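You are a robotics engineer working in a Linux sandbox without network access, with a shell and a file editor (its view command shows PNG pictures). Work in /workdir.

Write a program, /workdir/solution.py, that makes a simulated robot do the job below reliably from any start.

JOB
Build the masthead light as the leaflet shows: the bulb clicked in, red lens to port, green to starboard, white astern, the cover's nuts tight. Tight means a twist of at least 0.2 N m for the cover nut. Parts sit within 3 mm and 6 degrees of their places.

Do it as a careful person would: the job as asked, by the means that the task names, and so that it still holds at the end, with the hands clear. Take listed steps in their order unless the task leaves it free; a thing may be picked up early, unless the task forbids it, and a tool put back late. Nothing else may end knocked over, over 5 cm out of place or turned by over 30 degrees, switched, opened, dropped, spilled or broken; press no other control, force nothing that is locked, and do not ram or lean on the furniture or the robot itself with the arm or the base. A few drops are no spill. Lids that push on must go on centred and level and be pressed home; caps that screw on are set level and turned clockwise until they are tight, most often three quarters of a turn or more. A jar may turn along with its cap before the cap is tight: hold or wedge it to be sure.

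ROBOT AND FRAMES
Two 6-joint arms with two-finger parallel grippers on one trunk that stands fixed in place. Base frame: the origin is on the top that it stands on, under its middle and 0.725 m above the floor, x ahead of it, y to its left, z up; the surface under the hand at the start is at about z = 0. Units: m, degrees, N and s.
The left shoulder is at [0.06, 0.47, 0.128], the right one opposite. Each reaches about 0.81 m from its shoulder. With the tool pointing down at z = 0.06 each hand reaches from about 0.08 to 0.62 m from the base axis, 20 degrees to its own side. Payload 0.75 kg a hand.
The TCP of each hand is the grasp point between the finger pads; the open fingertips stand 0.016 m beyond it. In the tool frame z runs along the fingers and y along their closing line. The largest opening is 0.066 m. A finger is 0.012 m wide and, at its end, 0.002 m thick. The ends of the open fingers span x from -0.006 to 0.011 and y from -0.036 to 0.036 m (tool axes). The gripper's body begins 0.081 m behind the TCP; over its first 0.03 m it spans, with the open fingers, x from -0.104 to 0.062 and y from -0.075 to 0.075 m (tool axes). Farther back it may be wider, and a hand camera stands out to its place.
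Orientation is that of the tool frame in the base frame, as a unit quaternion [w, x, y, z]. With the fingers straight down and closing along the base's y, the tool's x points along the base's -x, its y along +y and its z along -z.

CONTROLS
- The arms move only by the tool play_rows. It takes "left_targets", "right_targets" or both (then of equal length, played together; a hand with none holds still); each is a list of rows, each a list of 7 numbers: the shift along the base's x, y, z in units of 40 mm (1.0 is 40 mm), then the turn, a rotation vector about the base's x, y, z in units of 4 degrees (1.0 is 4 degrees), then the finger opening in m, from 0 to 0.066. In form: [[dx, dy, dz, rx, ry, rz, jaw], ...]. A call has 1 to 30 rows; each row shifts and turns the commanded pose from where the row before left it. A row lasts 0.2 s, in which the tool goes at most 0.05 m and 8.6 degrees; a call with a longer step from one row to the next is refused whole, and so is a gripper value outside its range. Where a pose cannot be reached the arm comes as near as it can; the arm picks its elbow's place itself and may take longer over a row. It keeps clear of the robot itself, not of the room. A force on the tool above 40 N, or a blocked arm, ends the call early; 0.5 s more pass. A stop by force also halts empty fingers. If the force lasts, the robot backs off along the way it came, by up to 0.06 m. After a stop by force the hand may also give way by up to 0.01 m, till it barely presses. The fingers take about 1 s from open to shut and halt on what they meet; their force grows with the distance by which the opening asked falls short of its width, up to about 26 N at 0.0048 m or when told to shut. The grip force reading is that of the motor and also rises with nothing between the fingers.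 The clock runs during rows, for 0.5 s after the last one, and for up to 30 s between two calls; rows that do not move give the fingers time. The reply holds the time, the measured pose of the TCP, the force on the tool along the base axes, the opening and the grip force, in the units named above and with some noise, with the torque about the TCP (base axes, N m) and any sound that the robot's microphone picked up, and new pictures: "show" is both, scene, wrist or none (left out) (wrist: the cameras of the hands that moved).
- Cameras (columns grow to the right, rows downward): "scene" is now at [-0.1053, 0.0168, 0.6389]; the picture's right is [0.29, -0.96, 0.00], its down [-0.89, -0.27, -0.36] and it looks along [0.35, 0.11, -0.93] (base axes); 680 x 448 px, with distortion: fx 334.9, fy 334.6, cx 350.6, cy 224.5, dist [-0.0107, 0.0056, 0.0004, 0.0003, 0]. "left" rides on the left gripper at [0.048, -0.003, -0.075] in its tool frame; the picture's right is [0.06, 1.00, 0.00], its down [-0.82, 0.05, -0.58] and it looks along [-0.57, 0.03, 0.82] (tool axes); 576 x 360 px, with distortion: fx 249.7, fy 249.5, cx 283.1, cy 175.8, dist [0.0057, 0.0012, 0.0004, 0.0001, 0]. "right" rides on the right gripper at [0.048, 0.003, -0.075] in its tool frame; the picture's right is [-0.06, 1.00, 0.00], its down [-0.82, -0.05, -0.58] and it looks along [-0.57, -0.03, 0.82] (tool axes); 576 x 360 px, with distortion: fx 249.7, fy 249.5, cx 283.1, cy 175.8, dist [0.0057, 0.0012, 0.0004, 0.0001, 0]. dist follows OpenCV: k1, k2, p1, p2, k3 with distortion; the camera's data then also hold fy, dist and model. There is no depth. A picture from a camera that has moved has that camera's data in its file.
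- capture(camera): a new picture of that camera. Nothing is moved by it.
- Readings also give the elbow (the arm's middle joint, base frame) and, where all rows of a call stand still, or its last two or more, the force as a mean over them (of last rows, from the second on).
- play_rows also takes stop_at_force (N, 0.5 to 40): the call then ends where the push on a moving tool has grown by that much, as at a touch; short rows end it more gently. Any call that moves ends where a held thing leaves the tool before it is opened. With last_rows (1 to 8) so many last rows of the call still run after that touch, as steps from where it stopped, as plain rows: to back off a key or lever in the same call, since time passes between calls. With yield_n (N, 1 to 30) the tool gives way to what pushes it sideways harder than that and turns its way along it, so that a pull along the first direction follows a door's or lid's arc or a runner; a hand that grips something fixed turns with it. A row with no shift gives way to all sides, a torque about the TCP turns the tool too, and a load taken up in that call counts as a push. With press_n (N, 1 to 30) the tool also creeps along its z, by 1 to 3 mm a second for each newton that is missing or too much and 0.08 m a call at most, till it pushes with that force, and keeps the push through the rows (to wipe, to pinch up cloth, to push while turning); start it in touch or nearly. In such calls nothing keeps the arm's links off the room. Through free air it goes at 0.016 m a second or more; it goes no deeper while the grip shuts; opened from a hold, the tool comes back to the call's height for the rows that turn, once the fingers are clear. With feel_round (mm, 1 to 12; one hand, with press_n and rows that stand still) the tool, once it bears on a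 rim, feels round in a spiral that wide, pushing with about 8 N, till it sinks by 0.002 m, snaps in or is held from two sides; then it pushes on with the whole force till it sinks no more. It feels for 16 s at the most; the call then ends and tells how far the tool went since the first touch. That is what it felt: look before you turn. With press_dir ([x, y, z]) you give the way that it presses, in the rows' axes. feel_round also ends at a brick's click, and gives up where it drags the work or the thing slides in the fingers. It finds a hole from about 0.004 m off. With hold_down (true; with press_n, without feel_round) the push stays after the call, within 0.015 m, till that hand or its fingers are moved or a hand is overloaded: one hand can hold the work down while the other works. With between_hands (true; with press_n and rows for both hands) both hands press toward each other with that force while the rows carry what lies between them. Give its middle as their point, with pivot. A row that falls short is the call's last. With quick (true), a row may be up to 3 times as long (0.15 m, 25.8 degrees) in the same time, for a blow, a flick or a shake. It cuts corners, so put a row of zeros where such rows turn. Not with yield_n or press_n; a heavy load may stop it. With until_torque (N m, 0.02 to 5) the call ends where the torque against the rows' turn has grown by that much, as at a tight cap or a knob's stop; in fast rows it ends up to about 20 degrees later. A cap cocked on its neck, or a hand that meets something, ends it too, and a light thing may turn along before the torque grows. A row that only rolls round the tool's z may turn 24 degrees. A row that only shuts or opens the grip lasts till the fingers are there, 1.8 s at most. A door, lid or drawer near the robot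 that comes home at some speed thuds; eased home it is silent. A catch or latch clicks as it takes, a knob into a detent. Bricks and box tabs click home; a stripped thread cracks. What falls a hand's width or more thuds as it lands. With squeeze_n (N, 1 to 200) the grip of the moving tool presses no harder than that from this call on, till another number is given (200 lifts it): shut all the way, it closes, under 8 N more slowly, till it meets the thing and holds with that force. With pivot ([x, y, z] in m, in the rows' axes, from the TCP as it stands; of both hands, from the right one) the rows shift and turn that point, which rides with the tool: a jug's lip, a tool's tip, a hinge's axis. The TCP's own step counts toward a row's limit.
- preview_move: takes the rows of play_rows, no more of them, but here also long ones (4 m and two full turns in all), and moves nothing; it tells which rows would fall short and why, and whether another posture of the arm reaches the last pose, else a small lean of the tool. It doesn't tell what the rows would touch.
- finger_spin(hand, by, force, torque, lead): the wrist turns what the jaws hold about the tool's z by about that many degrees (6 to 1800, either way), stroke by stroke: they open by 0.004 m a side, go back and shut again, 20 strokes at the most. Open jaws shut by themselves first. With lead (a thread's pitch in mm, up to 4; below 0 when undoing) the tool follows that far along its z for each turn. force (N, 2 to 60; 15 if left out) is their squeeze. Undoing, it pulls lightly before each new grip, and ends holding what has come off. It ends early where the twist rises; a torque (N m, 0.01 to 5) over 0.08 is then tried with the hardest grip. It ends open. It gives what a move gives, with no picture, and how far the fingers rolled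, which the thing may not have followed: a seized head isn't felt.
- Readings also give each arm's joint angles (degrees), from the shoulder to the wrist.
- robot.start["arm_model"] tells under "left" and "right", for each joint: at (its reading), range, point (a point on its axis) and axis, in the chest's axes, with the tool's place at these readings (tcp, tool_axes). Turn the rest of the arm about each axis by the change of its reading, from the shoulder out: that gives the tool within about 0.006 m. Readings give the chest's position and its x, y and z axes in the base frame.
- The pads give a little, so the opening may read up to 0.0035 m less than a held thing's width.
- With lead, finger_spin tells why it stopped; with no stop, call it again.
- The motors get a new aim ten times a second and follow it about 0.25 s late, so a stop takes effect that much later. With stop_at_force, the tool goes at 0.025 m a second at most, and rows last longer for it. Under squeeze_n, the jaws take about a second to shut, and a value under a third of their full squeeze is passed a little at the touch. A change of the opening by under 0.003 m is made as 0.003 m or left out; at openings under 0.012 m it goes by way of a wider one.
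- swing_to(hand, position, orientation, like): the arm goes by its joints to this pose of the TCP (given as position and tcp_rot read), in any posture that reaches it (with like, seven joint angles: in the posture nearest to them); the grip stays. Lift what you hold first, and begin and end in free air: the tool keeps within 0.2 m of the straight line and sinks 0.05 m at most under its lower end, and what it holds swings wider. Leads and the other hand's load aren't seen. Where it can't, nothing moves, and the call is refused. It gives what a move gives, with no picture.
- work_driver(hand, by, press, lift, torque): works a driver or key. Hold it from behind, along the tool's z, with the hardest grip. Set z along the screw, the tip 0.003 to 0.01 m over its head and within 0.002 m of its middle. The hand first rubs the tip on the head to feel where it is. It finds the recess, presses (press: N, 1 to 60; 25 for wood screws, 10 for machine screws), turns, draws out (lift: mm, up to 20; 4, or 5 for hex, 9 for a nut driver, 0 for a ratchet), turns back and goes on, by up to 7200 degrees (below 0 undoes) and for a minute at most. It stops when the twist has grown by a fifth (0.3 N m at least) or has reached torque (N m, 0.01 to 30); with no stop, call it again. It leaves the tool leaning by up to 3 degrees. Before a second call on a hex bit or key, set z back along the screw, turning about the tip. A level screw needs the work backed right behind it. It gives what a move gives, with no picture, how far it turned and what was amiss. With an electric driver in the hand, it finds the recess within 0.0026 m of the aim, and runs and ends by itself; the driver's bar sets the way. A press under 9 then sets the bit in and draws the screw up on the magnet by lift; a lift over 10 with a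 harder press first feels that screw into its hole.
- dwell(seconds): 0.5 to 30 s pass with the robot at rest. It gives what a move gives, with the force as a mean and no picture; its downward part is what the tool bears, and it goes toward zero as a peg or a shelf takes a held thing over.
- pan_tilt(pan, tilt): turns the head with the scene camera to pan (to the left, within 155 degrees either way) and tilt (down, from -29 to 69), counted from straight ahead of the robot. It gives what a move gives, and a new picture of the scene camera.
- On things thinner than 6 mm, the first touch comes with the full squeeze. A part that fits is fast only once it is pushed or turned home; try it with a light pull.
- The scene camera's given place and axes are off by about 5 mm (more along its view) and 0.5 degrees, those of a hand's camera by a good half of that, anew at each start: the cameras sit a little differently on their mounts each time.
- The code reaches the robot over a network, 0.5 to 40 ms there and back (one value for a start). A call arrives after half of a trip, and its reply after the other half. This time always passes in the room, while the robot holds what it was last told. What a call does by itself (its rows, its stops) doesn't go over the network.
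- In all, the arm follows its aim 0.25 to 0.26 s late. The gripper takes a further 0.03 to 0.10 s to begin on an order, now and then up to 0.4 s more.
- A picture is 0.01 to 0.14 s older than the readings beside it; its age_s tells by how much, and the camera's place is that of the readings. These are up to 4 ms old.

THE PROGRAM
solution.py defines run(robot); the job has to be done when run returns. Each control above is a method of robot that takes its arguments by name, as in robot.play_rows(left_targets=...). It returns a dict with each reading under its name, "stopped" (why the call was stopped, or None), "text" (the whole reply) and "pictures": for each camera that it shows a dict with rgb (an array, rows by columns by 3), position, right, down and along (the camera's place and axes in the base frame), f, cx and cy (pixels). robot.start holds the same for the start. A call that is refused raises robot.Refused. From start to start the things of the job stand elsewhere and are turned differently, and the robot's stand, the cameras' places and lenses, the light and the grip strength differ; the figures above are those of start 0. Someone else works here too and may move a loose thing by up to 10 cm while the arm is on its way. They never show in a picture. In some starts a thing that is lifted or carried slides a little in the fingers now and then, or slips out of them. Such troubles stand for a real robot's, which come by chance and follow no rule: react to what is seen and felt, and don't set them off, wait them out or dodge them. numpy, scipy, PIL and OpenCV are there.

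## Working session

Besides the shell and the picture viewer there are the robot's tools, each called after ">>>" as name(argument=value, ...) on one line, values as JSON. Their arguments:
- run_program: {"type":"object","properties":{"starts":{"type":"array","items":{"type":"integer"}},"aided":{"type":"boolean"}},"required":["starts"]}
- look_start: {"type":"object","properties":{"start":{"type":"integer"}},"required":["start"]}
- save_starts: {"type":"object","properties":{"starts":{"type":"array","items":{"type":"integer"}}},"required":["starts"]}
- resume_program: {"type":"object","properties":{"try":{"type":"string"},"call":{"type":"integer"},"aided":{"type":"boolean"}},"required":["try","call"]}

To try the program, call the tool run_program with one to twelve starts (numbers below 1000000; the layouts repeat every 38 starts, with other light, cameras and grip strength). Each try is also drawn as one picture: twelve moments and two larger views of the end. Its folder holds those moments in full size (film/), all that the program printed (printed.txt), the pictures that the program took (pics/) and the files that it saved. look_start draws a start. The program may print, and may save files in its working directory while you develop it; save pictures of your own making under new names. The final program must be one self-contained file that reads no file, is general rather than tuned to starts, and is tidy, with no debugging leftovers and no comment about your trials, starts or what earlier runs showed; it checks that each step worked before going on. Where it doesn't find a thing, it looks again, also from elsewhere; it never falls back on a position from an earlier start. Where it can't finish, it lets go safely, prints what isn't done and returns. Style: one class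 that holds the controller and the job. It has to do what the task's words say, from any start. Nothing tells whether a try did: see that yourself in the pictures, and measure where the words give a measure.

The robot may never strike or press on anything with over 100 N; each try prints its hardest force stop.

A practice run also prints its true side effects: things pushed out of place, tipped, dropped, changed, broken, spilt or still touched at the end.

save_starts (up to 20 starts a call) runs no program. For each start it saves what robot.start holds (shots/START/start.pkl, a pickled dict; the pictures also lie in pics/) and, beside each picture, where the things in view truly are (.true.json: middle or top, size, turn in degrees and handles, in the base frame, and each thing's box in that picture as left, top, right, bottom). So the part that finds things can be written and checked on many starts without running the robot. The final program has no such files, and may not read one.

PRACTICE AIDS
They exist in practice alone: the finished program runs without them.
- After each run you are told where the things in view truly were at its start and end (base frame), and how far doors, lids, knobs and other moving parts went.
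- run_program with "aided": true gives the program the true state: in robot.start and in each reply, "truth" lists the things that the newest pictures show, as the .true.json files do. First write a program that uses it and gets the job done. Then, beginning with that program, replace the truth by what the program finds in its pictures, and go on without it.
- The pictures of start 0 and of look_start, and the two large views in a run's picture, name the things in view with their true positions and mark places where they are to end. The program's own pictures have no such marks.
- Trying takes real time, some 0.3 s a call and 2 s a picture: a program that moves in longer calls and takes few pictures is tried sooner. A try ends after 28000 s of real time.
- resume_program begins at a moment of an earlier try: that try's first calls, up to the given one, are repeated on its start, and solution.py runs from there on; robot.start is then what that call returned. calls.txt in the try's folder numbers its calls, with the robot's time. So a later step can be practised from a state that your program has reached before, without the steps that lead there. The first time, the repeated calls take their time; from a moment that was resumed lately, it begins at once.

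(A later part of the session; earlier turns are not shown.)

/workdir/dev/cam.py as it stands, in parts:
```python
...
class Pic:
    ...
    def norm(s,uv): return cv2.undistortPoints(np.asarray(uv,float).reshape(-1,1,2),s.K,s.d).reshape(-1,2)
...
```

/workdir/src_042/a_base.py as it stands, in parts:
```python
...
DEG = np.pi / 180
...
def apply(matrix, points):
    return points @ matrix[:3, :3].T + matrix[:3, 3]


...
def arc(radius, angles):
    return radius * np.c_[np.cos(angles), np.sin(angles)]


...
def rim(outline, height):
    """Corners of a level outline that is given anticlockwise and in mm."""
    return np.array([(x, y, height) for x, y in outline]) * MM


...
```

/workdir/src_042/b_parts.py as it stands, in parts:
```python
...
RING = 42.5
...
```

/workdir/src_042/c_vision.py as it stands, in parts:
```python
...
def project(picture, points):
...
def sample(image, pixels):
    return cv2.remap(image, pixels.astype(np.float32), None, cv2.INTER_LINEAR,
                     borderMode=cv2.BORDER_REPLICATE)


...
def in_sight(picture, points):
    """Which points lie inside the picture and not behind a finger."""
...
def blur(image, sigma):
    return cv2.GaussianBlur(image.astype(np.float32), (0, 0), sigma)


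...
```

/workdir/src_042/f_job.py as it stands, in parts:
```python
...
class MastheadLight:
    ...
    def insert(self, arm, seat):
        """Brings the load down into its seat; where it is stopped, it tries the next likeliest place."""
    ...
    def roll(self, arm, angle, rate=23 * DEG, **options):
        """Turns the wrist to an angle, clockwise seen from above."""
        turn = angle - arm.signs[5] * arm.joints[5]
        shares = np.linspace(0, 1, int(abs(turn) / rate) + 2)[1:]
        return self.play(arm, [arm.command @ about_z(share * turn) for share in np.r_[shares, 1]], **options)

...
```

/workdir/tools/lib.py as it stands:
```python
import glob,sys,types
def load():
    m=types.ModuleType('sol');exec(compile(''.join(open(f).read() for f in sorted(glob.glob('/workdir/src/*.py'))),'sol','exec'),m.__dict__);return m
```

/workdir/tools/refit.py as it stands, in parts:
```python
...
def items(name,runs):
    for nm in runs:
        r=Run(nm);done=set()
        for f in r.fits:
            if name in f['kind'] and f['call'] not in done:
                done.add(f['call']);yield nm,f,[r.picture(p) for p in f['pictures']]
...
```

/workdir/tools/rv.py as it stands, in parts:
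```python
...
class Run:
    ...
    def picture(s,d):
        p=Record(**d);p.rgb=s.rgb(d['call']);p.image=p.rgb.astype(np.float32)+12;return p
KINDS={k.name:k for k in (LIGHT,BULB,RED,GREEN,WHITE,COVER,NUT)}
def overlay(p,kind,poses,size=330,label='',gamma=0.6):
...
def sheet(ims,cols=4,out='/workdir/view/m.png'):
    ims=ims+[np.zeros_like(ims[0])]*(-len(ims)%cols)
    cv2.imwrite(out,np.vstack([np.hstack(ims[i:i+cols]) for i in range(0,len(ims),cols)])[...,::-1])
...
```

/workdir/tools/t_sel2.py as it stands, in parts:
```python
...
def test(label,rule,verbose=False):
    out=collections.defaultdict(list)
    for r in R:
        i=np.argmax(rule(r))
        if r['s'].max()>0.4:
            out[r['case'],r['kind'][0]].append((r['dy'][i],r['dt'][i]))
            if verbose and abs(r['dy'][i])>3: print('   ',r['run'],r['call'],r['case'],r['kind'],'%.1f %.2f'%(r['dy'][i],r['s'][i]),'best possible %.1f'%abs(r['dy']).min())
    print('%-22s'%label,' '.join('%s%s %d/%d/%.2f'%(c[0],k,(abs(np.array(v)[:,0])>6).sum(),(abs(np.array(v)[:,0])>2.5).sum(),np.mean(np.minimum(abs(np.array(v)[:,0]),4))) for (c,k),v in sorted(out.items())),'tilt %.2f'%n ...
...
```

```bash
cd /workdir; cat > /tmp/a.py <<'EOF'
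import sys;sys.path.insert(0,'tools')
from t_sel2 import *
test('old',lambda r:r['s']-0.012*r['a'],True)
test('new',lambda r:(r['s']-0.3)*r['N']/r['N'][0]+.02*(r['eF']-0.3*r['eN'])-0.012*r['a'],True)
for t in (.3,.45):
 for te in (.3,.5):
  for e in (.01,.02):
   for c in (.012,.02): test(f'{t} {te} {e} {c}',lambda r:(r['s']-t)*r['N']/r['N'][0]+e*(r['eF']-te*r['eN'])-c*r['a'])
EOF
python /tmp/a.py
```

```text
    035_start80 206 hand green lens 6.3 0.62 best possible 0.5
    035_start81 252 hand green lens -4.2 0.80 best possible 0.1
    035_start81 272 table white lens 9.7 0.59 best possible 0.2
    038_start126 218 hand white lens -5.8 0.64 best possible 0.6
    038_start126 224 hand white lens -8.5 0.74 best possible 0.1
    038_start89 128 hand red lens 3.2 0.78 best possible 0.0
    038_start89 205 table white lens 14.3 0.59 best possible 0.5
    038_start89 205 table white lens 4.4 0.54 best possible 0.2
    038_start90 136 table red lens 3.0 0.70 best possible 3.0
    038_start90 144 hand red lens 4.0 0.77 best possible 0.3
    038_start90 150 hand red lens 4.8 0.74 best possible 0.7
    038_start90 266 table white lens 4.7 0.56 best possible 0.0
    038_start92 193 hand green lens -4.0 0.85 best possible 0.1
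    038_start93 223 hand green lens -3.1 0.85 best possible 0.3
    038_start95 110 table red lens -9.1 0.60 best possible 1.1
    038_start95 110 table red lens -6.7 0.64 best possible 1.7
    038_start95 233 table white lens 13.8 0.59 best possible 1.5
    038_start95 240 table white lens 15.3 0.51 best possible 0.4
    039_start100 227 hand white lens -3.0 0.78 best possible 0.3
    039_start101 210 hand green lens -3.4 0.81 best possible 0.0
    039_start103 201 table white lens 27.2 0.50 best possible 3.0
    039_start99 187 hand green lens -3.3 0.83 best possible 0.1
    040_start104 122 hand red lens -3.0 0.69 best possible 0.0
    040_start107 153 table green lens 4.2 0.67 best possible 0.1
    040_start109 193 hand green lens 4.9 0.73 best possible 0.3
    041_start109 241 hand white lens 11.9 0.75 best possible 0.0
    041_start133 109 table red lens -3.1 0.63 best possible 2.3
    041_start133 221 hand green lens 3.9 0.66 best possible 0.2
    041_start133 241 table white lens 14.0 0.58 best possible 1.3
    041_start133 248 table white lens 18.1 0.48 best possible 0.9
    041_start133 255 table white lens 20.2 0.57 best possible 0.5
    041_start133 269 hand white lens 15.9 0.65 best possible 1.2
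    041_start142 273 hand white lens -3.8 0.66 best possible 0.6
    041_start142 280 hand white lens -4.5 0.73 best possible 0.5
    041_start150 280 hand green lens -4.1 0.77 best possible 0.6
    041_start151 153 hand red lens 3.3 0.63 best possible 0.2
    041_start151 222 table white lens -4.8 0.58 best possible 3.0
    042_start151 121 table red lens 5.9 0.58 best possible 0.3
    042_start151 121 table red lens 5.9 0.59 best possible 0.2
    042_start151 123 table red lens 13.0 0.61 best possible 0.4
    042_start151 123 table red lens 13.0 0.61 best possible 0.4
    042_start151 128 hand red lens 12.8 0.64 best possible 0.4
    042_start151 135 hand red lens 13.3 0.69 best possible 8.3
    042_start151 187 hand red lens 3.2 0.62 best possible 0.8
    042_start157 154 hand red lens -5.4 0.63 best possible 0.5
    042_start157 261 table white lens 11.6 0.55 best possible 0.2
    042_start157 268 table white lens -23.4 0.56 best possible 17.4
    042_start157 288 hand white lens -5.7 0.75 best possible 0.1
    042_start157 293 hand white lens -6.1 0.79 best possible 0.1
    042_start157 295 hand white lens -6.4 0.80 best possible 0.3
    042_start157 309 hand white lens -3.7 0.72 best possible 0.1
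    042_start157 325 hand white lens -6.5 0.73 best possible 0.5
    042_start157 341 hand white lens -6.2 0.74 best possible 0.8
    042_start157 357 hand white lens -8.4 0.76 best possible 0.7
    042_start157 367 hand white lens -5.7 0.74 best possible 0.0
    042_start157 392 table white lens -29.7 0.48 best possible 3.9
old                    hg 1/12/0.74 hr 2/12/0.79 hw 8/16/0.96 sg 0/0/0.48 sr 0/0/0.82 sw 0/2/1.06 tg 0/2/0.56 tr 4/9/0.68 tw 11/14/0.98 tilt 0.77
    035_start112 239 hand red lens 3.5 0.66 best possible 0.2
    035_start80 206 hand green lens 17.9 0.61 best possible 0.5
    038_start90 136 table red lens 3.0 0.70 best possible 3.0
    038_start90 144 hand red lens 4.0 0.77 best possible 0.3
    038_start90 150 hand red lens 4.8 0.74 best possible 0.7
    038_start90 244 hand green lens 15.5 0.61 best possible 0.6
    038_start94 191 hand green lens -3.9 0.58 best possible 0.3
    038_start95 110 table red lens -9.1 0.60 best possible 1.1
    038_start95 110 table red lens -6.7 0.64 best possible 1.7
    039_start100 227 hand white lens -3.0 0.78 best possible 0.3
    040_start104 122 hand red lens -3.0 0.69 best possible 0.0
    040_start104 189 hand green lens -3.1 0.66 best possible 0.2
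    040_start106 198 hand green lens 16.6 0.65 best possible 0.1
    040_start109 193 hand green lens 4.9 0.73 best possible 0.3
    041_start109 187 hand green lens 17.7 0.64 best possible 0.1
    041_start133 109 table red lens -3.1 0.63 best possible 2.3
    041_start133 221 hand green lens 14.4 0.64 best possible 0.2
    041_start142 280 hand white lens -6.0 0.73 best possible 0.5
    041_start151 222 table white lens -4.8 0.58 best possible 3.0
    042_start148 187 hand green lens 15.6 0.63 best possible 0.6
    042_start151 121 table red lens 5.9 0.58 best possible 0.3
    042_start151 121 table red lens 5.9 0.59 best possible 0.2
    042_start151 135 hand red lens 9.0 0.69 best possible 8.3
    042_start151 187 hand red lens 3.2 0.62 best possible 0.8
    042_start152 174 hand green lens -3.9 0.63 best possible 0.2
    042_start153 197 hand green lens 14.6 0.59 best possible 0.2
    042_start157 268 table white lens -23.4 0.56 best possible 17.4
    042_start157 293 hand white lens -10.8 0.79 best possible 0.1
    042_start157 309 hand white lens -7.0 0.72 best possible 0.1
    042_start157 357 hand white lens -8.4 0.76 best possible 0.7
    042_start157 367 hand white lens -8.7 0.72 best possible 0.0
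    042_start157 392 table white lens 5.7 0.33 best possible 3.9
    042_start157 403 hand white lens -4.2 0.78 best possible 0.1
new                    hg 7/11/0.72 hr 1/9/0.73 hw 4/9/0.85 sg 0/0/0.49 sr 0/0/0.78 sw 0/0/0.76 tg 0/0/0.53 tr 2/7/0.66 tw 1/4/0.83 tilt 0.76
0.3 0.3 0.01 0.012     hg 8/11/0.72 hr 2/10/0.74 hw 4/9/0.85 sg 0/0/0.48 sr 0/0/0.79 sw 0/0/0.78 tg 0/0/0.54 tr 4/9/0.68 tw 2/4/0.84 tilt 0.76
0.3 0.3 0.01 0.02      hg 5/9/0.69 hr 2/10/0.74 hw 5/9/0.86 sg 0/0/0.48 sr 0/0/0.79 sw 0/0/0.78 tg 0/0/0.54 tr 4/9/0.68 tw 2/4/0.84 tilt 0.75
0.3 0.3 0.02 0.012     hg 7/11/0.72 hr 1/9/0.73 hw 4/9/0.85 sg 0/0/0.49 sr 0/0/0.78 sw 0/0/0.76 tg 0/0/0.53 tr 2/7/0.66 tw 1/4/0.83 tilt 0.76
0.3 0.3 0.02 0.02      hg 6/10/0.71 hr 2/10/0.75 hw 4/8/0.84 sg 0/0/0.49 sr 0/0/0.78 sw 0/0/0.76 tg 0/0/0.53 tr 2/7/0.66 tw 2/4/0.83 tilt 0.76
0.3 0.5 0.01 0.012     hg 8/12/0.73 hr 2/10/0.74 hw 4/9/0.85 sg 0/0/0.48 sr 0/0/0.79 sw 0/0/0.78 tg 0/1/0.55 tr 4/9/0.68 tw 2/4/0.83 tilt 0.75
0.3 0.5 0.01 0.02      hg 8/11/0.72 hr 3/11/0.76 hw 4/8/0.84 sg 0/0/0.48 sr 0/0/0.79 sw 0/0/0.78 tg 0/1/0.55 tr 4/9/0.68 tw 3/5/0.85 tilt 0.76
0.3 0.5 0.02 0.012     hg 9/13/0.75 hr 1/9/0.74 hw 4/9/0.85 sg 0/0/0.49 sr 0/0/0.78 sw 0/0/0.76 tg 0/1/0.55 tr 4/9/0.68 tw 3/4/0.82 tilt 0.75
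0.3 0.5 0.02 0.02      hg 9/13/0.75 hr 2/10/0.75 hw 6/10/0.87 sg 0/0/0.49 sr 0/0/0.78 sw 0/0/0.76 tg 0/1/0.55 tr 4/9/0.68 tw 2/4/0.82 tilt 0.75
0.45 0.3 0.01 0.012    hg 6/10/0.71 hr 2/10/0.74 hw 5/9/0.86 sg 0/0/0.48 sr 0/0/0.79 sw 0/0/0.78 tg 0/1/0.55 tr 4/9/0.68 tw 4/6/0.86 tilt 0.76
0.45 0.3 0.01 0.02     hg 5/9/0.69 hr 3/11/0.76 hw 7/11/0.88 sg 0/0/0.48 sr 0/0/0.79 sw 0/0/0.78 tg 0/0/0.54 tr 4/9/0.68 tw 4/6/0.86 tilt 0.76
0.45 0.3 0.02 0.012    hg 6/11/0.71 hr 1/9/0.73 hw 7/11/0.89 sg 0/0/0.49 sr 0/0/0.78 sw 0/0/0.76 tg 0/0/0.53 tr 4/9/0.68 tw 1/4/0.83 tilt 0.75
0.45 0.3 0.02 0.02     hg 6/10/0.71 hr 2/10/0.75 hw 7/12/0.90 sg 0/0/0.49 sr 0/0/0.78 sw 0/0/0.76 tg 0/0/0.53 tr 4/9/0.68 tw 3/5/0.84 tilt 0.76
0.45 0.5 0.01 0.012    hg 8/12/0.73 hr 2/10/0.74 hw 6/10/0.87 sg 0/0/0.48 sr 0/0/0.80 sw 0/0/0.76 tg 0/1/0.55 tr 4/9/0.68 tw 4/6/0.86 tilt 0.75
0.45 0.5 0.01 0.02     hg 5/10/0.70 hr 3/11/0.76 hw 6/10/0.87 sg 0/0/0.48 sr 0/0/0.79 sw 0/0/0.78 tg 0/1/0.55 tr 4/9/0.68 tw 5/6/0.86 tilt 0.75
0.45 0.5 0.02 0.012    hg 8/12/0.73 hr 1/9/0.73 hw 7/12/0.90 sg 0/0/0.49 sr 0/0/0.78 sw 0/0/0.76 tg 0/1/0.55 tr 4/9/0.68 tw 4/6/0.85 tilt 0.74
0.45 0.5 0.02 0.02     hg 7/11/0.71 hr 2/10/0.75 hw 7/12/0.90 sg 0/0/0.49 sr 0/0/0.78 sw 0/0/0.76 tg 0/1/0.54 tr 4/9/0.68 tw 4/6/0.85 tilt 0.75
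```

```bash
cd /workdir; cat > tools/t_sel3.py <<'EOF'
import sys;sys.path.insert(0,'/workdir/tools')
from t_sel2 import *
import rv
def view(cases,rule):
    ims=[]
    for run,call in cases:
        r=next(r for r in R if r['run']==run and r['call']==call)
        u=rv.Run(run);f=next(f for f in u.fits if f['call']==call);p=u.picture(f['pictures'][-1])
        m=rule(r);i=m.argmax();j=(m-10*(abs(r['dy'])>max(1.5,abs(r['dy']).min()+.1))).argmax()
        for k in (i,j):
            ims.append(rv.overlay(p,rv.KINDS[r['kind']],[r['fits'][k]['W']],size=400,label='%s dy%.1f s%.2f N%.0f e%.1f/%.1f a%.1f'%(run[4:],r['dy'][k],r['s'][k],r['N'][k],r['eF'][k],r['eN'][k],r['a'][k])))
    rv.sheet(ims)
if __name__=='__main__':
    view([('035_start80',206),('038_start90',244),('038_start95',110),('042_start151',121),('042_start157',293),('042_start157',357)],lambda r:(r['s']-0.3)*r['N']/r['N'][0]+.02*(r['eF']-0.3*r['eN'])-0.012*r['a'])
EOF
python tools/t_sel3.py
```

```text
(no output)
```

View /workdir/view/m.png

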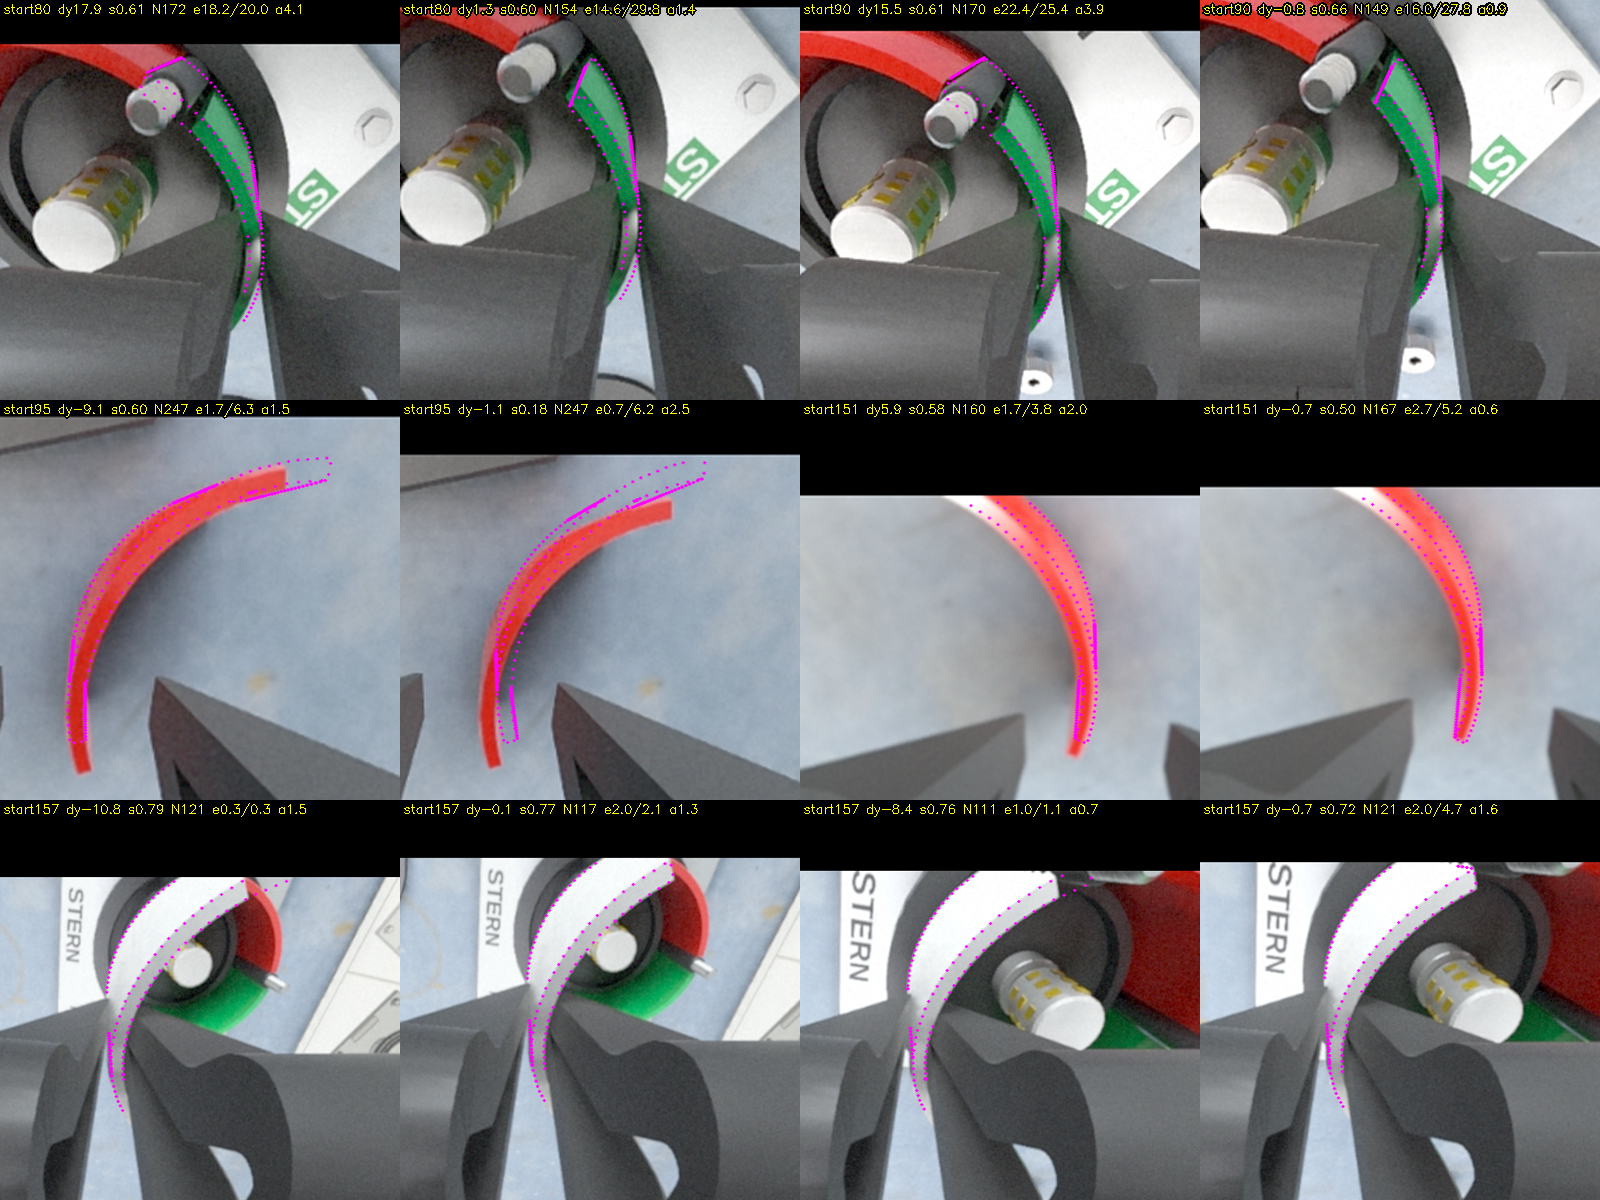

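```bash
cd /workdir; cat > tools/t_sel4.py <<'EOF'
"""caches colour profiles along the brim of the best old fit"""
import sys;sys.path.insert(0,'/workdir/tools')
from t_sel2 import *
from rv import *
out=[];u=None
A=np.arange(-100,100.1,.5)
ring=rim(arc(RING,A*DEG)-(RING,0),49.5)
for r in R:
    if r['s'].max()<=.4: continue
    if not u or not u.dir.endswith(r['run']): u=Run(r['run'])
    f=next(f for f in u.fits if f['call']==r['call'] and np.allclose(f['where'],r['where']))
    i=np.argmax(r['s']-0.012*r['a']);W=r['fits'][i]['W'];prof=[]
    for d in f['pictures']:
        p=u.picture(d);pts=apply(W,ring)
        prof.append((sample(blur(p.image,.8),project(p,pts)[None])[0],sample(p.image,project(p,pts)[None])[0],in_sight(p,pts)))
    out.append(dict(run=r['run'],call=r['call'],case=r['case'],kind=r['kind'],dy=r['dy'][i],spin=r['fits'][i]['a'][-1]*4,prof=prof,W=W))
pickle.dump(out,open('/tmp/prof.pkl','wb'))
EOF
time python tools/t_sel4.py; cat > tools/t_sel5.py <<'EOF'
import pickle,numpy as np,collections
from numpy.linalg import norm
Q=pickle.load(open('/tmp/prof.pkl','rb'))
ramp=lambda v,a,b:np.clip((v-a)/(b-a),0,1)
T=np.arange(-30,30.1,1)
def choose(q,step=3,lo=.1,hi=.3,inner=1,c=.01,c2=.01,raw=0):
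    half=60.7 if 'white' in q['kind'] else 49.3
    ang=np.linspace(-half-step/2,half+step/2,round(2*half/step)+2)
    ix=np.round((T[:,None]+ang+100)*2).astype(int);sc=0
    for pr in q['prof']:
        tone,seen=np.log(pr[raw])[ix],pr[2][ix]
        j=ramp(norm(np.diff(tone,axis=1),axis=2),lo,hi)*(seen[:,1:]&seen[:,:-1])
        sc=sc+j[:,0]+j[:,-1]-inner*j[:,1:-1].sum(1)
    return T[np.argmax(sc-c*abs(T)-c2*abs(T+q['spin']))]
def test(verbose=False,**kw):
    out=collections.defaultdict(list)
    for q in Q:
        t=choose(q,**kw);d=q['dy']+t*(abs(t)>1.5);out[q['case'][0]+q['kind'][0]].append(abs(d))
        if verbose and abs(d)>3: print('   ',(q['run'],q['call']),q['case'],q['kind'],'%.1f -> %.1f'%(q['dy'],d))
    print('%-50s'%' '.join(f'{k}={v}' for k,v in kw.items()),' '.join('%s %d/%d/%.2f'%(k,(np.array(v)>6).sum(),(np.array(v)>2.5).sum(),np.mean(np.minimum(v,4))) for k,v in sorted(out.items())))
if __name__=='__main__':
    test(c=100)
    for step in (3,4):
        for lo,hi in ((.08,.25),(.1,.5),(.15,.8)):
            for inner in (0,.5,1): test(step=step,lo=lo,hi=hi,inner=inner)
EOF
python tools/t_sel5.py
```

```text
c=100                                              hg 1/12/0.74 hr 2/12/0.79 hw 8/16/0.96 sg 0/0/0.48 sr 0/0/0.82 sw 0/2/1.06 tg 0/2/0.56 tr 4/9/0.68 tw 11/14/0.98
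step=3 lo=0.08 hi=0.25 inner=0                     hg 27/28/1.04 hr 22/29/1.05 hw 5/13/0.94 sg 0/0/0.48 sr 1/1/0.88 sw 0/0/0.80 tg 0/16/0.81 tr 2/13/0.74 tw 7/12/0.92
step=3 lo=0.08 hi=0.25 inner=0.5                   hg 78/98/2.26 hr 175/176/3.45 hw 9/15/1.01 sg 0/0/0.52 sr 1/1/0.91 sw 0/0/0.78 tg 24/33/1.26 tr 31/40/1.28 tw 7/8/0.86
step=3 lo=0.08 hi=0.25 inner=1                     hg 125/137/2.87 hr 193/194/3.71 hw 10/16/1.03 sg 0/0/0.52 sr 1/1/0.91 sw 0/0/0.78 tg 105/113/2.61 tr 109/115/2.35 tw 7/8/0.87
step=3 lo=0.1 hi=0.5 inner=0                       hg 13/16/0.84 hr 10/18/0.89 hw 4/9/0.89 sg 0/0/0.48 sr 1/1/0.88 sw 0/0/0.80 tg 0/6/0.65 tr 1/10/0.67 tw 7/10/0.93
step=3 lo=0.1 hi=0.5 inner=0.5                     hg 12/34/1.27 hr 15/27/1.23 hw 7/12/0.93 sg 0/1/0.61 sr 1/1/0.88 sw 0/0/0.78 tg 4/5/0.68 tr 16/21/0.92 tw 7/10/0.89
step=3 lo=0.1 hi=0.5 inner=1                       hg 33/50/1.55 hr 60/67/1.85 hw 7/13/0.94 sg 0/1/0.61 sr 1/1/0.88 sw 0/0/0.78 tg 35/41/1.30 tr 38/40/1.21 tw 7/10/0.89
step=3 lo=0.15 hi=0.8 inner=0                      hg 3/9/0.73 hr 6/12/0.82 hw 4/10/0.90 sg 0/2/0.57 sr 0/0/0.82 sw 0/0/0.84 tg 0/7/0.65 tr 0/4/0.60 tw 6/8/0.88
step=3 lo=0.15 hi=0.8 inner=0.5                    hg 0/12/0.96 hr 7/16/0.94 hw 6/10/0.87 sg 0/2/0.57 sr 0/0/0.82 sw 0/0/0.84 tg 2/5/0.67 tr 12/12/0.80 tw 6/8/0.88
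step=3 lo=0.15 hi=0.8 inner=1                      hg 3/17/1.05 hr 11/19/1.03 hw 7/11/0.89 sg 0/1/0.52 sr 1/1/0.88 sw 0/0/0.84 tg 4/8/0.75 tr 21/26/0.98 tw 6/8/0.88
step=4 lo=0.08 hi=0.25 inner=0                     hg 27/31/1.07 hr 19/27/1.01 hw 5/13/0.93 sg 0/0/0.48 sr 0/1/0.88 sw 0/0/0.80 tg 1/18/0.86 tr 1/16/0.79 tw 8/10/0.95
step=4 lo=0.08 hi=0.25 inner=0.5                   hg 109/142/2.92 hr 183/192/3.68 hw 12/15/1.08 sg 1/11/1.33 sr 1/2/0.99 sw 0/0/0.84 tg 20/35/1.29 tr 22/49/1.39 tw 7/8/0.92
step=4 lo=0.08 hi=0.25 inner=1                     hg 145/167/3.31 hr 198/202/3.83 hw 13/16/1.08 sg 2/13/1.51 sr 1/2/0.99 sw 0/0/0.84 tg 94/100/2.37 tr 88/109/2.22 tw 8/9/0.91
step=4 lo=0.1 hi=0.5 inner=0                       hg 15/19/0.88 hr 10/18/0.88 hw 5/11/0.91 sg 0/0/0.48 sr 1/1/0.88 sw 0/0/0.80 tg 0/9/0.70 tr 2/11/0.72 tw 7/10/0.98
step=4 lo=0.1 hi=0.5 inner=0.5                     hg 19/63/1.68 hr 28/42/1.46 hw 7/11/0.96 sg 0/1/0.52 sr 1/2/0.94 sw 0/0/0.78 tg 2/13/0.76 tr 11/20/0.94 tw 7/9/0.94
step=4 lo=0.1 hi=0.5 inner=1                       hg 42/86/2.03 hr 131/136/2.87 hw 8/12/0.97 sg 0/2/0.59 sr 1/2/0.94 sw 0/0/0.78 tg 26/35/1.19 tr 22/35/1.13 tw 7/9/0.95
step=4 lo=0.15 hi=0.8 inner=0                      hg 5/13/0.78 hr 6/12/0.82 hw 5/11/0.91 sg 0/1/0.55 sr 1/1/0.88 sw 0/0/0.80 tg 0/6/0.65 tr 0/5/0.63 tw 6/8/0.89
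step=4 lo=0.15 hi=0.8 inner=0.5                    hg 0/30/1.22 hr 7/17/1.01 hw 7/11/1.01 sg 0/2/0.57 sr 0/0/0.82 sw 0/0/0.80 tg 2/8/0.66 tr 5/7/0.70 tw 6/8/0.87
step=4 lo=0.15 hi=0.8 inner=1                      hg 4/38/1.35 hr 13/25/1.15 hw 7/12/1.02 sg 0/1/0.52 sr 1/1/0.88 sw 0/0/0.80 tg 4/11/0.73 tr 19/25/0.94 tw 6/8/0.87
real	0m19.192s
user	0m18.355s
sys	0m0.504s
```

```bash
cd /workdir; cat > /tmp/b.py <<'EOF'
import sys;sys.path.insert(0,'tools')
from t_sel5 import *
import cv2
cols=[]
for k in ('red','green','white'):
    rows=[]
    for case in ('table','hand','seat'):
        for q in Q:
            if k in q['kind'] and q['case']==case:
                pr=q['prof'][-1];row=np.clip(pr[0]-12,0,255)*pr[2][:,None]+(~pr[2])[:,None]*np.array([40,0,90])
                rows.append(np.roll(row,int(round(q['dy']*2)),0))
        rows+=[np.zeros_like(rows[0])+(255,255,0)]*2
    im=np.repeat(np.array(rows),2,0);cols.append(np.pad(im,((0,1080-len(im)),(0,4),(0,0))))
cv2.imwrite('view/m.png',np.hstack(cols)[...,::-1].astype(np.uint8))
EOF
python /tmp/b.py
```

```text
(no output)
```

View /workdir/view/m.png

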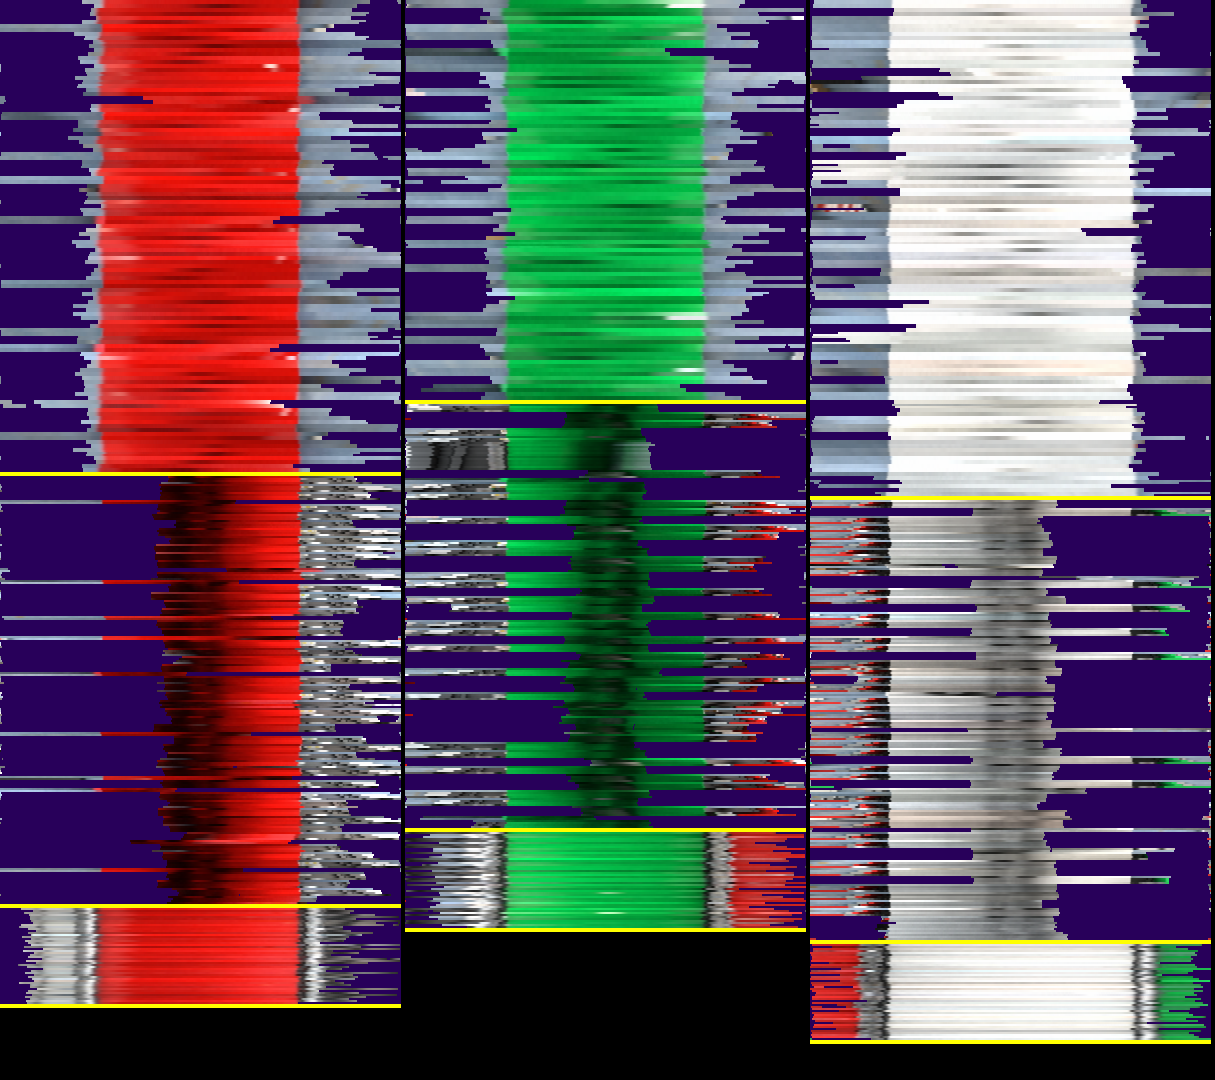

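```bash
cd /workdir; cat > tools/t_sel5.py <<'EOF'
import pickle,numpy as np,collections
from numpy.linalg import norm
Q=pickle.load(open('/tmp/prof.pkl','rb'))
ramp=lambda v,a,b:np.clip((v-a)/(b-a),0,1)
T=np.arange(-30,30.1,1)
def choose(q,step=3,lo=20,hi=80,inner=1,c=.01,c2=.01,raw=0,p=1):
    half=60.7 if 'white' in q['kind'] else 49.3
    ang=np.linspace(-half-step/2,half+step/2,round(2*half/step)+2)
    ix=np.round((T[:,None]+ang+100)*2).astype(int);sc=0
    for pr in q['prof']:
        tone,seen=pr[raw][ix],pr[2][ix]
        j=np.tanh(np.maximum(norm(np.diff(tone,axis=1),axis=2)-lo,0)/hi)*(seen[:,1:]&seen[:,:-1])
        sc=sc+j[:,0]+j[:,-1]-inner*(j[:,1:-1].sum(1) if p==1 else j[:,1:-1].max(1))
    return T[np.argmax(sc-c*abs(T)-c2*abs(T+q['spin']))]
def test(verbose=False,**kw):
    out=collections.defaultdict(list)
    for q in Q:
        t=choose(q,**kw);d=q['dy']+t*(abs(t)>1.5);out[q['case'][0]+q['kind'][0]].append(abs(d))
        if verbose and abs(d)>3: print('   ',(q['run'],q['call']),q['case'],q['kind'],'%.1f -> %.1f'%(q['dy'],d))
    print('%-50s'%' '.join(f'{k}={v}' for k,v in kw.items()),' '.join('%s %d/%d/%.2f'%(k,(np.array(v)>6).sum(),(np.array(v)>2.5).sum(),np.mean(np.minimum(v,4))) for k,v in sorted(out.items())))
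if __name__=='__main__':
    test(c=100)
    for step in (3,4):
        for lo,hi in ((10,60),(20,60),(20,120)):
            for inner,p in ((0,1),(.5,1),(1,1),(1,2)): test(step=step,lo=lo,hi=hi,inner=inner,p=p)
EOF
python tools/t_sel5.py
```

```text
c=100                                              hg 1/12/0.74 hr 2/12/0.79 hw 8/16/0.96 sg 0/0/0.48 sr 0/0/0.82 sw 0/2/1.06 tg 0/2/0.56 tr 4/9/0.68 tw 11/14/0.98
step=3 lo=10 hi=60 inner=0 p=1                     hg 5/24/0.97 hr 3/10/0.75 hw 4/9/0.86 sg 0/0/0.48 sr 0/0/0.82 sw 0/0/0.83 tg 0/4/0.64 tr 1/11/0.64 tw 7/9/0.86
step=3 lo=10 hi=60 inner=0.5 p=1                   hg 1/5/0.66 hr 4/11/0.75 hw 7/10/0.87 sg 0/0/0.48 sr 0/0/0.82 sw 0/0/0.83 tg 2/2/0.57 tr 0/0/0.57 tw 7/9/0.86
step=3 lo=10 hi=60 inner=1 p=1                     hg 0/3/0.64 hr 6/13/0.78 hw 11/15/0.95 sg 0/0/0.48 sr 0/0/0.82 sw 0/0/0.81 tg 2/2/0.59 tr 4/4/0.66 tw 9/11/0.89
step=3 lo=10 hi=60 inner=1 p=2                     hg 4/18/0.83 hr 3/8/0.73 hw 4/7/0.84 sg 0/0/0.48 sr 0/0/0.82 sw 0/0/0.81 tg 0/0/0.55 tr 0/2/0.59 tw 6/9/0.89
step=3 lo=20 hi=60 inner=0 p=1                     hg 6/26/0.99 hr 3/10/0.75 hw 4/9/0.86 sg 0/0/0.48 sr 0/0/0.82 sw 0/0/0.83 tg 0/4/0.64 tr 1/11/0.64 tw 7/9/0.89
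step=3 lo=20 hi=60 inner=0.5 p=1                   hg 2/16/0.80 hr 3/9/0.73 hw 5/8/0.84 sg 0/0/0.48 sr 0/0/0.82 sw 0/0/0.83 tg 2/2/0.57 tr 0/2/0.58 tw 7/9/0.88
step=3 lo=20 hi=60 inner=1 p=1                     hg 1/6/0.66 hr 4/10/0.74 hw 9/13/0.91 sg 0/0/0.48 sr 0/0/0.82 sw 0/0/0.83 tg 2/2/0.58 tr 4/4/0.62 tw 7/9/0.88
step=3 lo=20 hi=60 inner=1 p=2                     hg 4/19/0.85 hr 3/8/0.72 hw 4/8/0.84 sg 0/0/0.48 sr 0/0/0.82 sw 0/0/0.83 tg 0/0/0.55 tr 0/2/0.58 tw 7/9/0.90
step=3 lo=20 hi=120 inner=0 p=1                    hg 18/45/1.35 hr 12/34/1.10 hw 4/9/0.86 sg 0/0/0.63 sr 0/0/0.82 sw 0/0/0.83 tg 0/4/0.64 tr 1/11/0.64 tw 7/8/0.87
step=3 lo=20 hi=120 inner=0.5 p=1                  hg 6/24/0.92 hr 3/9/0.72 hw 5/7/0.83 sg 0/0/0.52 sr 0/0/0.82 sw 0/0/0.83 tg 1/1/0.56 tr 0/2/0.58 tw 7/9/0.88
step=3 lo=20 hi=120 inner=1 p=1                    hg 4/21/0.89 hr 3/10/0.73 hw 5/8/0.84 sg 0/0/0.48 sr 0/0/0.82 sw 0/0/0.83 tg 5/5/0.63 tr 4/4/0.62 tw 7/9/0.88
step=3 lo=20 hi=120 inner=1 p=2                    hg 6/24/0.94 hr 3/9/0.72 hw 4/9/0.83 sg 0/0/0.48 sr 0/0/0.82 sw 0/0/0.83 tg 0/0/0.54 tr 2/2/0.59 tw 7/9/0.88
step=4 lo=10 hi=60 inner=0 p=1                     hg 3/22/0.93 hr 3/10/0.77 hw 5/9/0.88 sg 0/1/0.67 sr 0/1/0.87 sw 0/0/0.84 tg 0/4/0.64 tr 2/10/0.65 tw 7/8/0.94
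step=4 lo=10 hi=60 inner=0.5 p=1                   hg 1/13/0.77 hr 4/12/0.81 hw 8/13/0.96 sg 0/0/0.52 sr 0/0/0.82 sw 0/0/0.84 tg 0/0/0.54 tr 0/2/0.58 tw 5/8/0.92
step=4 lo=10 hi=60 inner=1 p=1                     hg 0/9/0.80 hr 7/16/0.87 hw 13/19/1.07 sg 0/0/0.48 sr 0/0/0.82 sw 0/0/0.84 tg 2/2/0.59 tr 2/4/0.61 tw 6/9/0.91
step=4 lo=10 hi=60 inner=1 p=2                     hg 5/21/0.90 hr 3/8/0.76 hw 4/11/0.93 sg 0/0/0.48 sr 0/0/0.82 sw 0/0/0.82 tg 0/0/0.53 tr 0/0/0.59 tw 7/8/0.92
step=4 lo=20 hi=60 inner=0 p=1                     hg 3/24/0.98 hr 3/11/0.77 hw 4/8/0.87 sg 0/1/0.67 sr 0/1/0.87 sw 0/0/0.84 tg 0/4/0.64 tr 1/9/0.63 tw 7/9/0.94
step=4 lo=20 hi=60 inner=0.5 p=1                   hg 2/18/0.85 hr 3/9/0.75 hw 6/10/0.99 sg 0/0/0.52 sr 0/0/0.82 sw 0/0/0.82 tg 0/0/0.53 tr 0/2/0.59 tw 7/9/0.93
step=4 lo=20 hi=60 inner=1 p=1                     hg 1/11/0.78 hr 5/12/0.78 hw 9/13/1.01 sg 0/0/0.48 sr 0/0/0.82 sw 0/0/0.82 tg 2/2/0.56 tr 2/4/0.61 tw 7/9/0.93
step=4 lo=20 hi=60 inner=1 p=2                     hg 6/23/0.94 hr 3/8/0.75 hw 4/11/0.95 sg 0/0/0.48 sr 0/0/0.82 sw 0/0/0.82 tg 0/0/0.53 tr 0/0/0.56 tw 7/9/0.94
step=4 lo=20 hi=120 inner=0 p=1                    hg 17/46/1.33 hr 24/45/1.27 hw 4/8/0.86 sg 0/1/0.70 sr 0/2/0.91 sw 0/0/0.84 tg 0/4/0.64 tr 2/10/0.64 tw 6/9/0.91
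step=4 lo=20 hi=120 inner=0.5 p=1                  hg 9/28/0.99 hr 3/9/0.74 hw 5/9/0.88 sg 0/0/0.56 sr 0/0/0.82 sw 0/0/0.84 tg 0/3/0.59 tr 0/2/0.58 tw 6/9/0.91
step=4 lo=20 hi=120 inner=1 p=1                    hg 7/27/0.97 hr 3/10/0.74 hw 6/11/0.95 sg 0/0/0.56 sr 0/0/0.82 sw 0/0/0.84 tg 2/2/0.56 tr 4/4/0.62 tw 6/9/0.90
step=4 lo=20 hi=120 inner=1 p=2                    hg 10/27/1.01 hr 3/9/0.76 hw 4/12/0.90 sg 0/0/0.56 sr 0/0/0.82 sw 0/0/0.84 tg 0/0/0.53 tr 2/2/0.59 tw 6/9/0.90
```

```bash
cd /workdir; cat > /tmp/a.py <<'EOF'
import sys;sys.path.insert(0,'tools')
from t_sel5 import *
for lo,hi in ((10,30),(15,30),(5,40)):
  for inner,p in ((.5,1),(.7,2),(1,2)):
    for c,c2 in ((.01,.01),(.0,.02),(.02,.02)): test(lo=lo,hi=hi,inner=inner,p=p,c=c,c2=c2)
test(True,lo=10,hi=30,inner=1,p=2)
EOF
python /tmp/a.py
```

```text
lo=10 hi=30 inner=0.5 p=1 c=0.01 c2=0.01           hg 0/5/0.66 hr 6/14/0.84 hw 12/17/1.01 sg 0/0/0.48 sr 0/0/0.82 sw 0/0/0.87 tg 2/2/0.58 tr 2/2/0.67 tw 9/12/0.91
lo=10 hi=30 inner=0.5 p=1 c=0.0 c2=0.02            hg 0/5/0.66 hr 6/14/0.84 hw 12/17/1.01 sg 0/0/0.48 sr 0/0/0.82 sw 0/0/0.87 tg 2/2/0.58 tr 2/2/0.67 tw 10/12/0.91
lo=10 hi=30 inner=0.5 p=1 c=0.02 c2=0.02           hg 0/3/0.63 hr 3/12/0.80 hw 9/14/0.98 sg 0/0/0.48 sr 0/0/0.82 sw 0/0/0.87 tg 2/2/0.58 tr 0/0/0.62 tw 10/11/0.90
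lo=10 hi=30 inner=0.7 p=2 c=0.01 c2=0.01           hg 1/6/0.64 hr 3/8/0.74 hw 5/9/0.92 sg 0/0/0.48 sr 0/0/0.82 sw 0/0/0.79 tg 0/0/0.55 tr 0/0/0.58 tw 6/8/0.88
lo=10 hi=30 inner=0.7 p=2 c=0.0 c2=0.02            hg 0/5/0.63 hr 3/8/0.74 hw 4/8/0.90 sg 0/0/0.48 sr 0/0/0.82 sw 0/0/0.79 tg 0/0/0.55 tr 0/0/0.58 tw 9/11/0.92
lo=10 hi=30 inner=0.7 p=2 c=0.02 c2=0.02           hg 0/4/0.60 hr 3/8/0.73 hw 3/6/0.81 sg 0/0/0.48 sr 0/0/0.82 sw 0/0/0.79 tg 0/0/0.54 tr 0/0/0.58 tw 7/9/0.90
lo=10 hi=30 inner=1 p=2 c=0.01 c2=0.01             hg 1/6/0.64 hr 4/9/0.76 hw 4/8/0.94 sg 0/0/0.48 sr 0/0/0.82 sw 0/0/0.79 tg 0/0/0.55 tr 0/0/0.57 tw 8/12/0.94
lo=10 hi=30 inner=1 p=2 c=0.0 c2=0.02              hg 0/5/0.64 hr 4/9/0.76 hw 4/8/0.93 sg 0/0/0.48 sr 0/0/0.82 sw 0/0/0.79 tg 0/0/0.55 tr 0/0/0.57 tw 10/12/0.94
lo=10 hi=30 inner=1 p=2 c=0.02 c2=0.02             hg 0/4/0.61 hr 3/8/0.73 hw 3/7/0.83 sg 0/0/0.48 sr 0/0/0.82 sw 0/0/0.79 tg 0/0/0.54 tr 0/0/0.58 tw 7/11/0.92
lo=15 hi=30 inner=0.5 p=1 c=0.01 c2=0.01           hg 0/4/0.65 hr 5/13/0.82 hw 11/17/1.00 sg 0/0/0.48 sr 0/0/0.82 sw 0/0/0.81 tg 2/2/0.58 tr 0/0/0.58 tw 9/10/0.89
lo=15 hi=30 inner=0.5 p=1 c=0.0 c2=0.02            hg 0/4/0.65 hr 5/13/0.82 hw 11/17/1.00 sg 0/0/0.48 sr 0/0/0.82 sw 0/0/0.81 tg 2/2/0.58 tr 0/0/0.58 tw 9/10/0.89
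lo=15 hi=30 inner=0.5 p=1 c=0.02 c2=0.02           hg 0/3/0.62 hr 3/11/0.78 hw 9/15/0.97 sg 0/0/0.48 sr 0/0/0.82 sw 0/0/0.81 tg 2/2/0.58 tr 0/0/0.58 tw 7/9/0.87
lo=15 hi=30 inner=0.7 p=2 c=0.01 c2=0.01           hg 1/8/0.66 hr 3/8/0.74 hw 3/7/0.89 sg 0/0/0.48 sr 0/0/0.82 sw 0/0/0.82 tg 0/0/0.55 tr 0/0/0.56 tw 7/8/0.90
lo=15 hi=30 inner=0.7 p=2 c=0.0 c2=0.02            hg 0/6/0.64 hr 3/8/0.74 hw 4/8/0.91 sg 0/0/0.48 sr 0/0/0.82 sw 0/0/0.81 tg 0/0/0.55 tr 0/0/0.57 tw 7/8/0.90
lo=15 hi=30 inner=0.7 p=2 c=0.02 c2=0.02           hg 1/4/0.61 hr 3/8/0.73 hw 4/8/0.86 sg 0/0/0.48 sr 0/0/0.82 sw 0/0/0.82 tg 0/0/0.54 tr 0/0/0.57 tw 7/8/0.89
lo=15 hi=30 inner=1 p=2 c=0.01 c2=0.01             hg 1/7/0.66 hr 4/9/0.76 hw 3/7/0.92 sg 0/0/0.48 sr 0/0/0.82 sw 0/0/0.82 tg 0/0/0.55 tr 0/0/0.56 tw 7/8/0.90
lo=15 hi=30 inner=1 p=2 c=0.0 c2=0.02              hg 0/6/0.65 hr 4/9/0.76 hw 4/8/0.93 sg 0/0/0.48 sr 0/0/0.82 sw 0/0/0.81 tg 0/0/0.55 tr 0/0/0.56 tw 7/8/0.90
lo=15 hi=30 inner=1 p=2 c=0.02 c2=0.02             hg 0/4/0.61 hr 3/8/0.74 hw 4/8/0.88 sg 0/0/0.48 sr 0/0/0.82 sw 0/0/0.82 tg 0/0/0.54 tr 0/0/0.57 tw 7/8/0.89
lo=5 hi=40 inner=0.5 p=1 c=0.01 c2=0.01            hg 0/7/0.70 hr 11/18/0.90 hw 11/16/1.01 sg 0/0/0.48 sr 0/0/0.82 sw 0/0/0.81 tg 2/2/0.60 tr 2/2/0.67 tw 11/11/0.88
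lo=5 hi=40 inner=0.5 p=1 c=0.0 c2=0.02             hg 0/7/0.70 hr 11/18/0.91 hw 11/15/0.99 sg 0/0/0.48 sr 0/0/0.82 sw 0/0/0.81 tg 2/2/0.60 tr 2/2/0.67 tw 11/12/0.89
lo=5 hi=40 inner=0.5 p=1 c=0.02 c2=0.02            hg 0/4/0.64 hr 4/11/0.77 hw 9/13/0.94 sg 0/0/0.48 sr 0/0/0.82 sw 0/0/0.81 tg 2/2/0.59 tr 0/0/0.61 tw 11/11/0.88
lo=5 hi=40 inner=0.7 p=2 c=0.01 c2=0.01            hg 1/9/0.68 hr 3/8/0.73 hw 4/8/0.85 sg 0/0/0.48 sr 0/0/0.82 sw 0/0/0.79 tg 0/0/0.54 tr 0/0/0.57 tw 6/8/0.88
lo=5 hi=40 inner=0.7 p=2 c=0.0 c2=0.02             hg 0/6/0.64 hr 3/8/0.73 hw 4/8/0.85 sg 0/0/0.48 sr 0/0/0.82 sw 0/0/0.79 tg 0/0/0.54 tr 0/0/0.57 tw 7/8/0.89
lo=5 hi=40 inner=0.7 p=2 c=0.02 c2=0.02            hg 1/3/0.60 hr 3/8/0.73 hw 4/8/0.83 sg 0/0/0.48 sr 0/0/0.82 sw 0/0/0.82 tg 0/0/0.54 tr 0/0/0.57 tw 7/9/0.88
lo=5 hi=40 inner=1 p=2 c=0.01 c2=0.01              hg 1/8/0.66 hr 3/8/0.73 hw 4/8/0.88 sg 0/0/0.48 sr 0/0/0.82 sw 0/0/0.79 tg 0/0/0.55 tr 0/0/0.57 tw 6/8/0.89
lo=5 hi=40 inner=1 p=2 c=0.0 c2=0.02               hg 0/7/0.65 hr 3/8/0.73 hw 4/8/0.88 sg 0/0/0.48 sr 0/0/0.82 sw 0/0/0.79 tg 0/0/0.55 tr 0/0/0.57 tw 8/8/0.89
lo=5 hi=40 inner=1 p=2 c=0.02 c2=0.02              hg 1/4/0.61 hr 3/8/0.73 hw 4/7/0.84 sg 0/0/0.48 sr 0/0/0.82 sw 0/0/0.79 tg 0/0/0.54 tr 0/0/0.57 tw 7/9/0.89
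    ('035_start80', 206) hand green lens 6.3 -> 6.3
    ('038_start126', 174) hand green lens 0.5 -> 3.5
    ('038_start126', 218) hand white lens -5.8 -> -26.8
    ('038_start126', 224) hand white lens -8.5 -> -24.5
    ('038_start126', 244) table white lens 0.8 -> -5.2
    ('038_start126', 244) table white lens 0.8 -> -5.2
    ('038_start90', 144) hand red lens 4.0 -> -24.0
    ('038_start90', 150) hand red lens 4.8 -> -3.2
    ('038_start94', 215) table white lens -1.0 -> -16.0
    ('038_start94', 215) table white lens -1.0 -> -16.0
    ('038_start95', 233) table white lens 13.8 -> 7.8
    ('038_start95', 233) table white lens 1.3 -> 7.3
    ('038_start95', 250) table white lens 1.7 -> 7.7
    ('038_start95', 250) table white lens 1.2 -> 7.2
    ('038_start95', 256) hand white lens -0.3 -> 8.7
    ('040_start104', 122) hand red lens -3.0 -> -3.0
    ('040_start104', 189) hand green lens -1.6 -> 4.4
    ('040_start107', 186) hand green lens -0.6 -> 3.4
    ('040_start111', 143) hand red lens 2.3 -> 9.3
    ('041_start133', 255) table white lens 20.2 -> 7.2
    ('041_start133', 255) table white lens 1.2 -> 6.2
    ('041_start133', 269) hand white lens 15.9 -> 19.9
    ('041_start151', 222) table white lens -1.1 -> -3.1
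    ('041_start151', 222) table white lens -4.8 -> -4.8
    ('042_start151', 128) hand red lens 12.8 -> 22.8
    ('042_start151', 135) hand red lens 13.3 -> 13.3
    ('042_start151', 187) hand red lens 3.2 -> 3.2
    ('042_start157', 309) hand white lens -3.7 -> -3.7
lo=10 hi=30 inner=1 p=2                            hg 1/6/0.64 hr 4/9/0.76 hw 4/8/0.94 sg 0/0/0.48 sr 0/0/0.82 sw 0/0/0.79 tg 0/0/0.55 tr 0/0/0.57 tw 8/12/0.94
```

```bash
cd /workdir; cat > /tmp/a.py <<'EOF'
import sys;sys.path.insert(0,'tools')
from t_sel3 import *
view([('038_start126',244),('038_start94',215),('038_start95',250),('038_start126',218),('038_start90',144),('042_start151',128)],lambda r:r['s']-0.012*r['a'])
EOF
python /tmp/a.py
```

```text
(no output)
```

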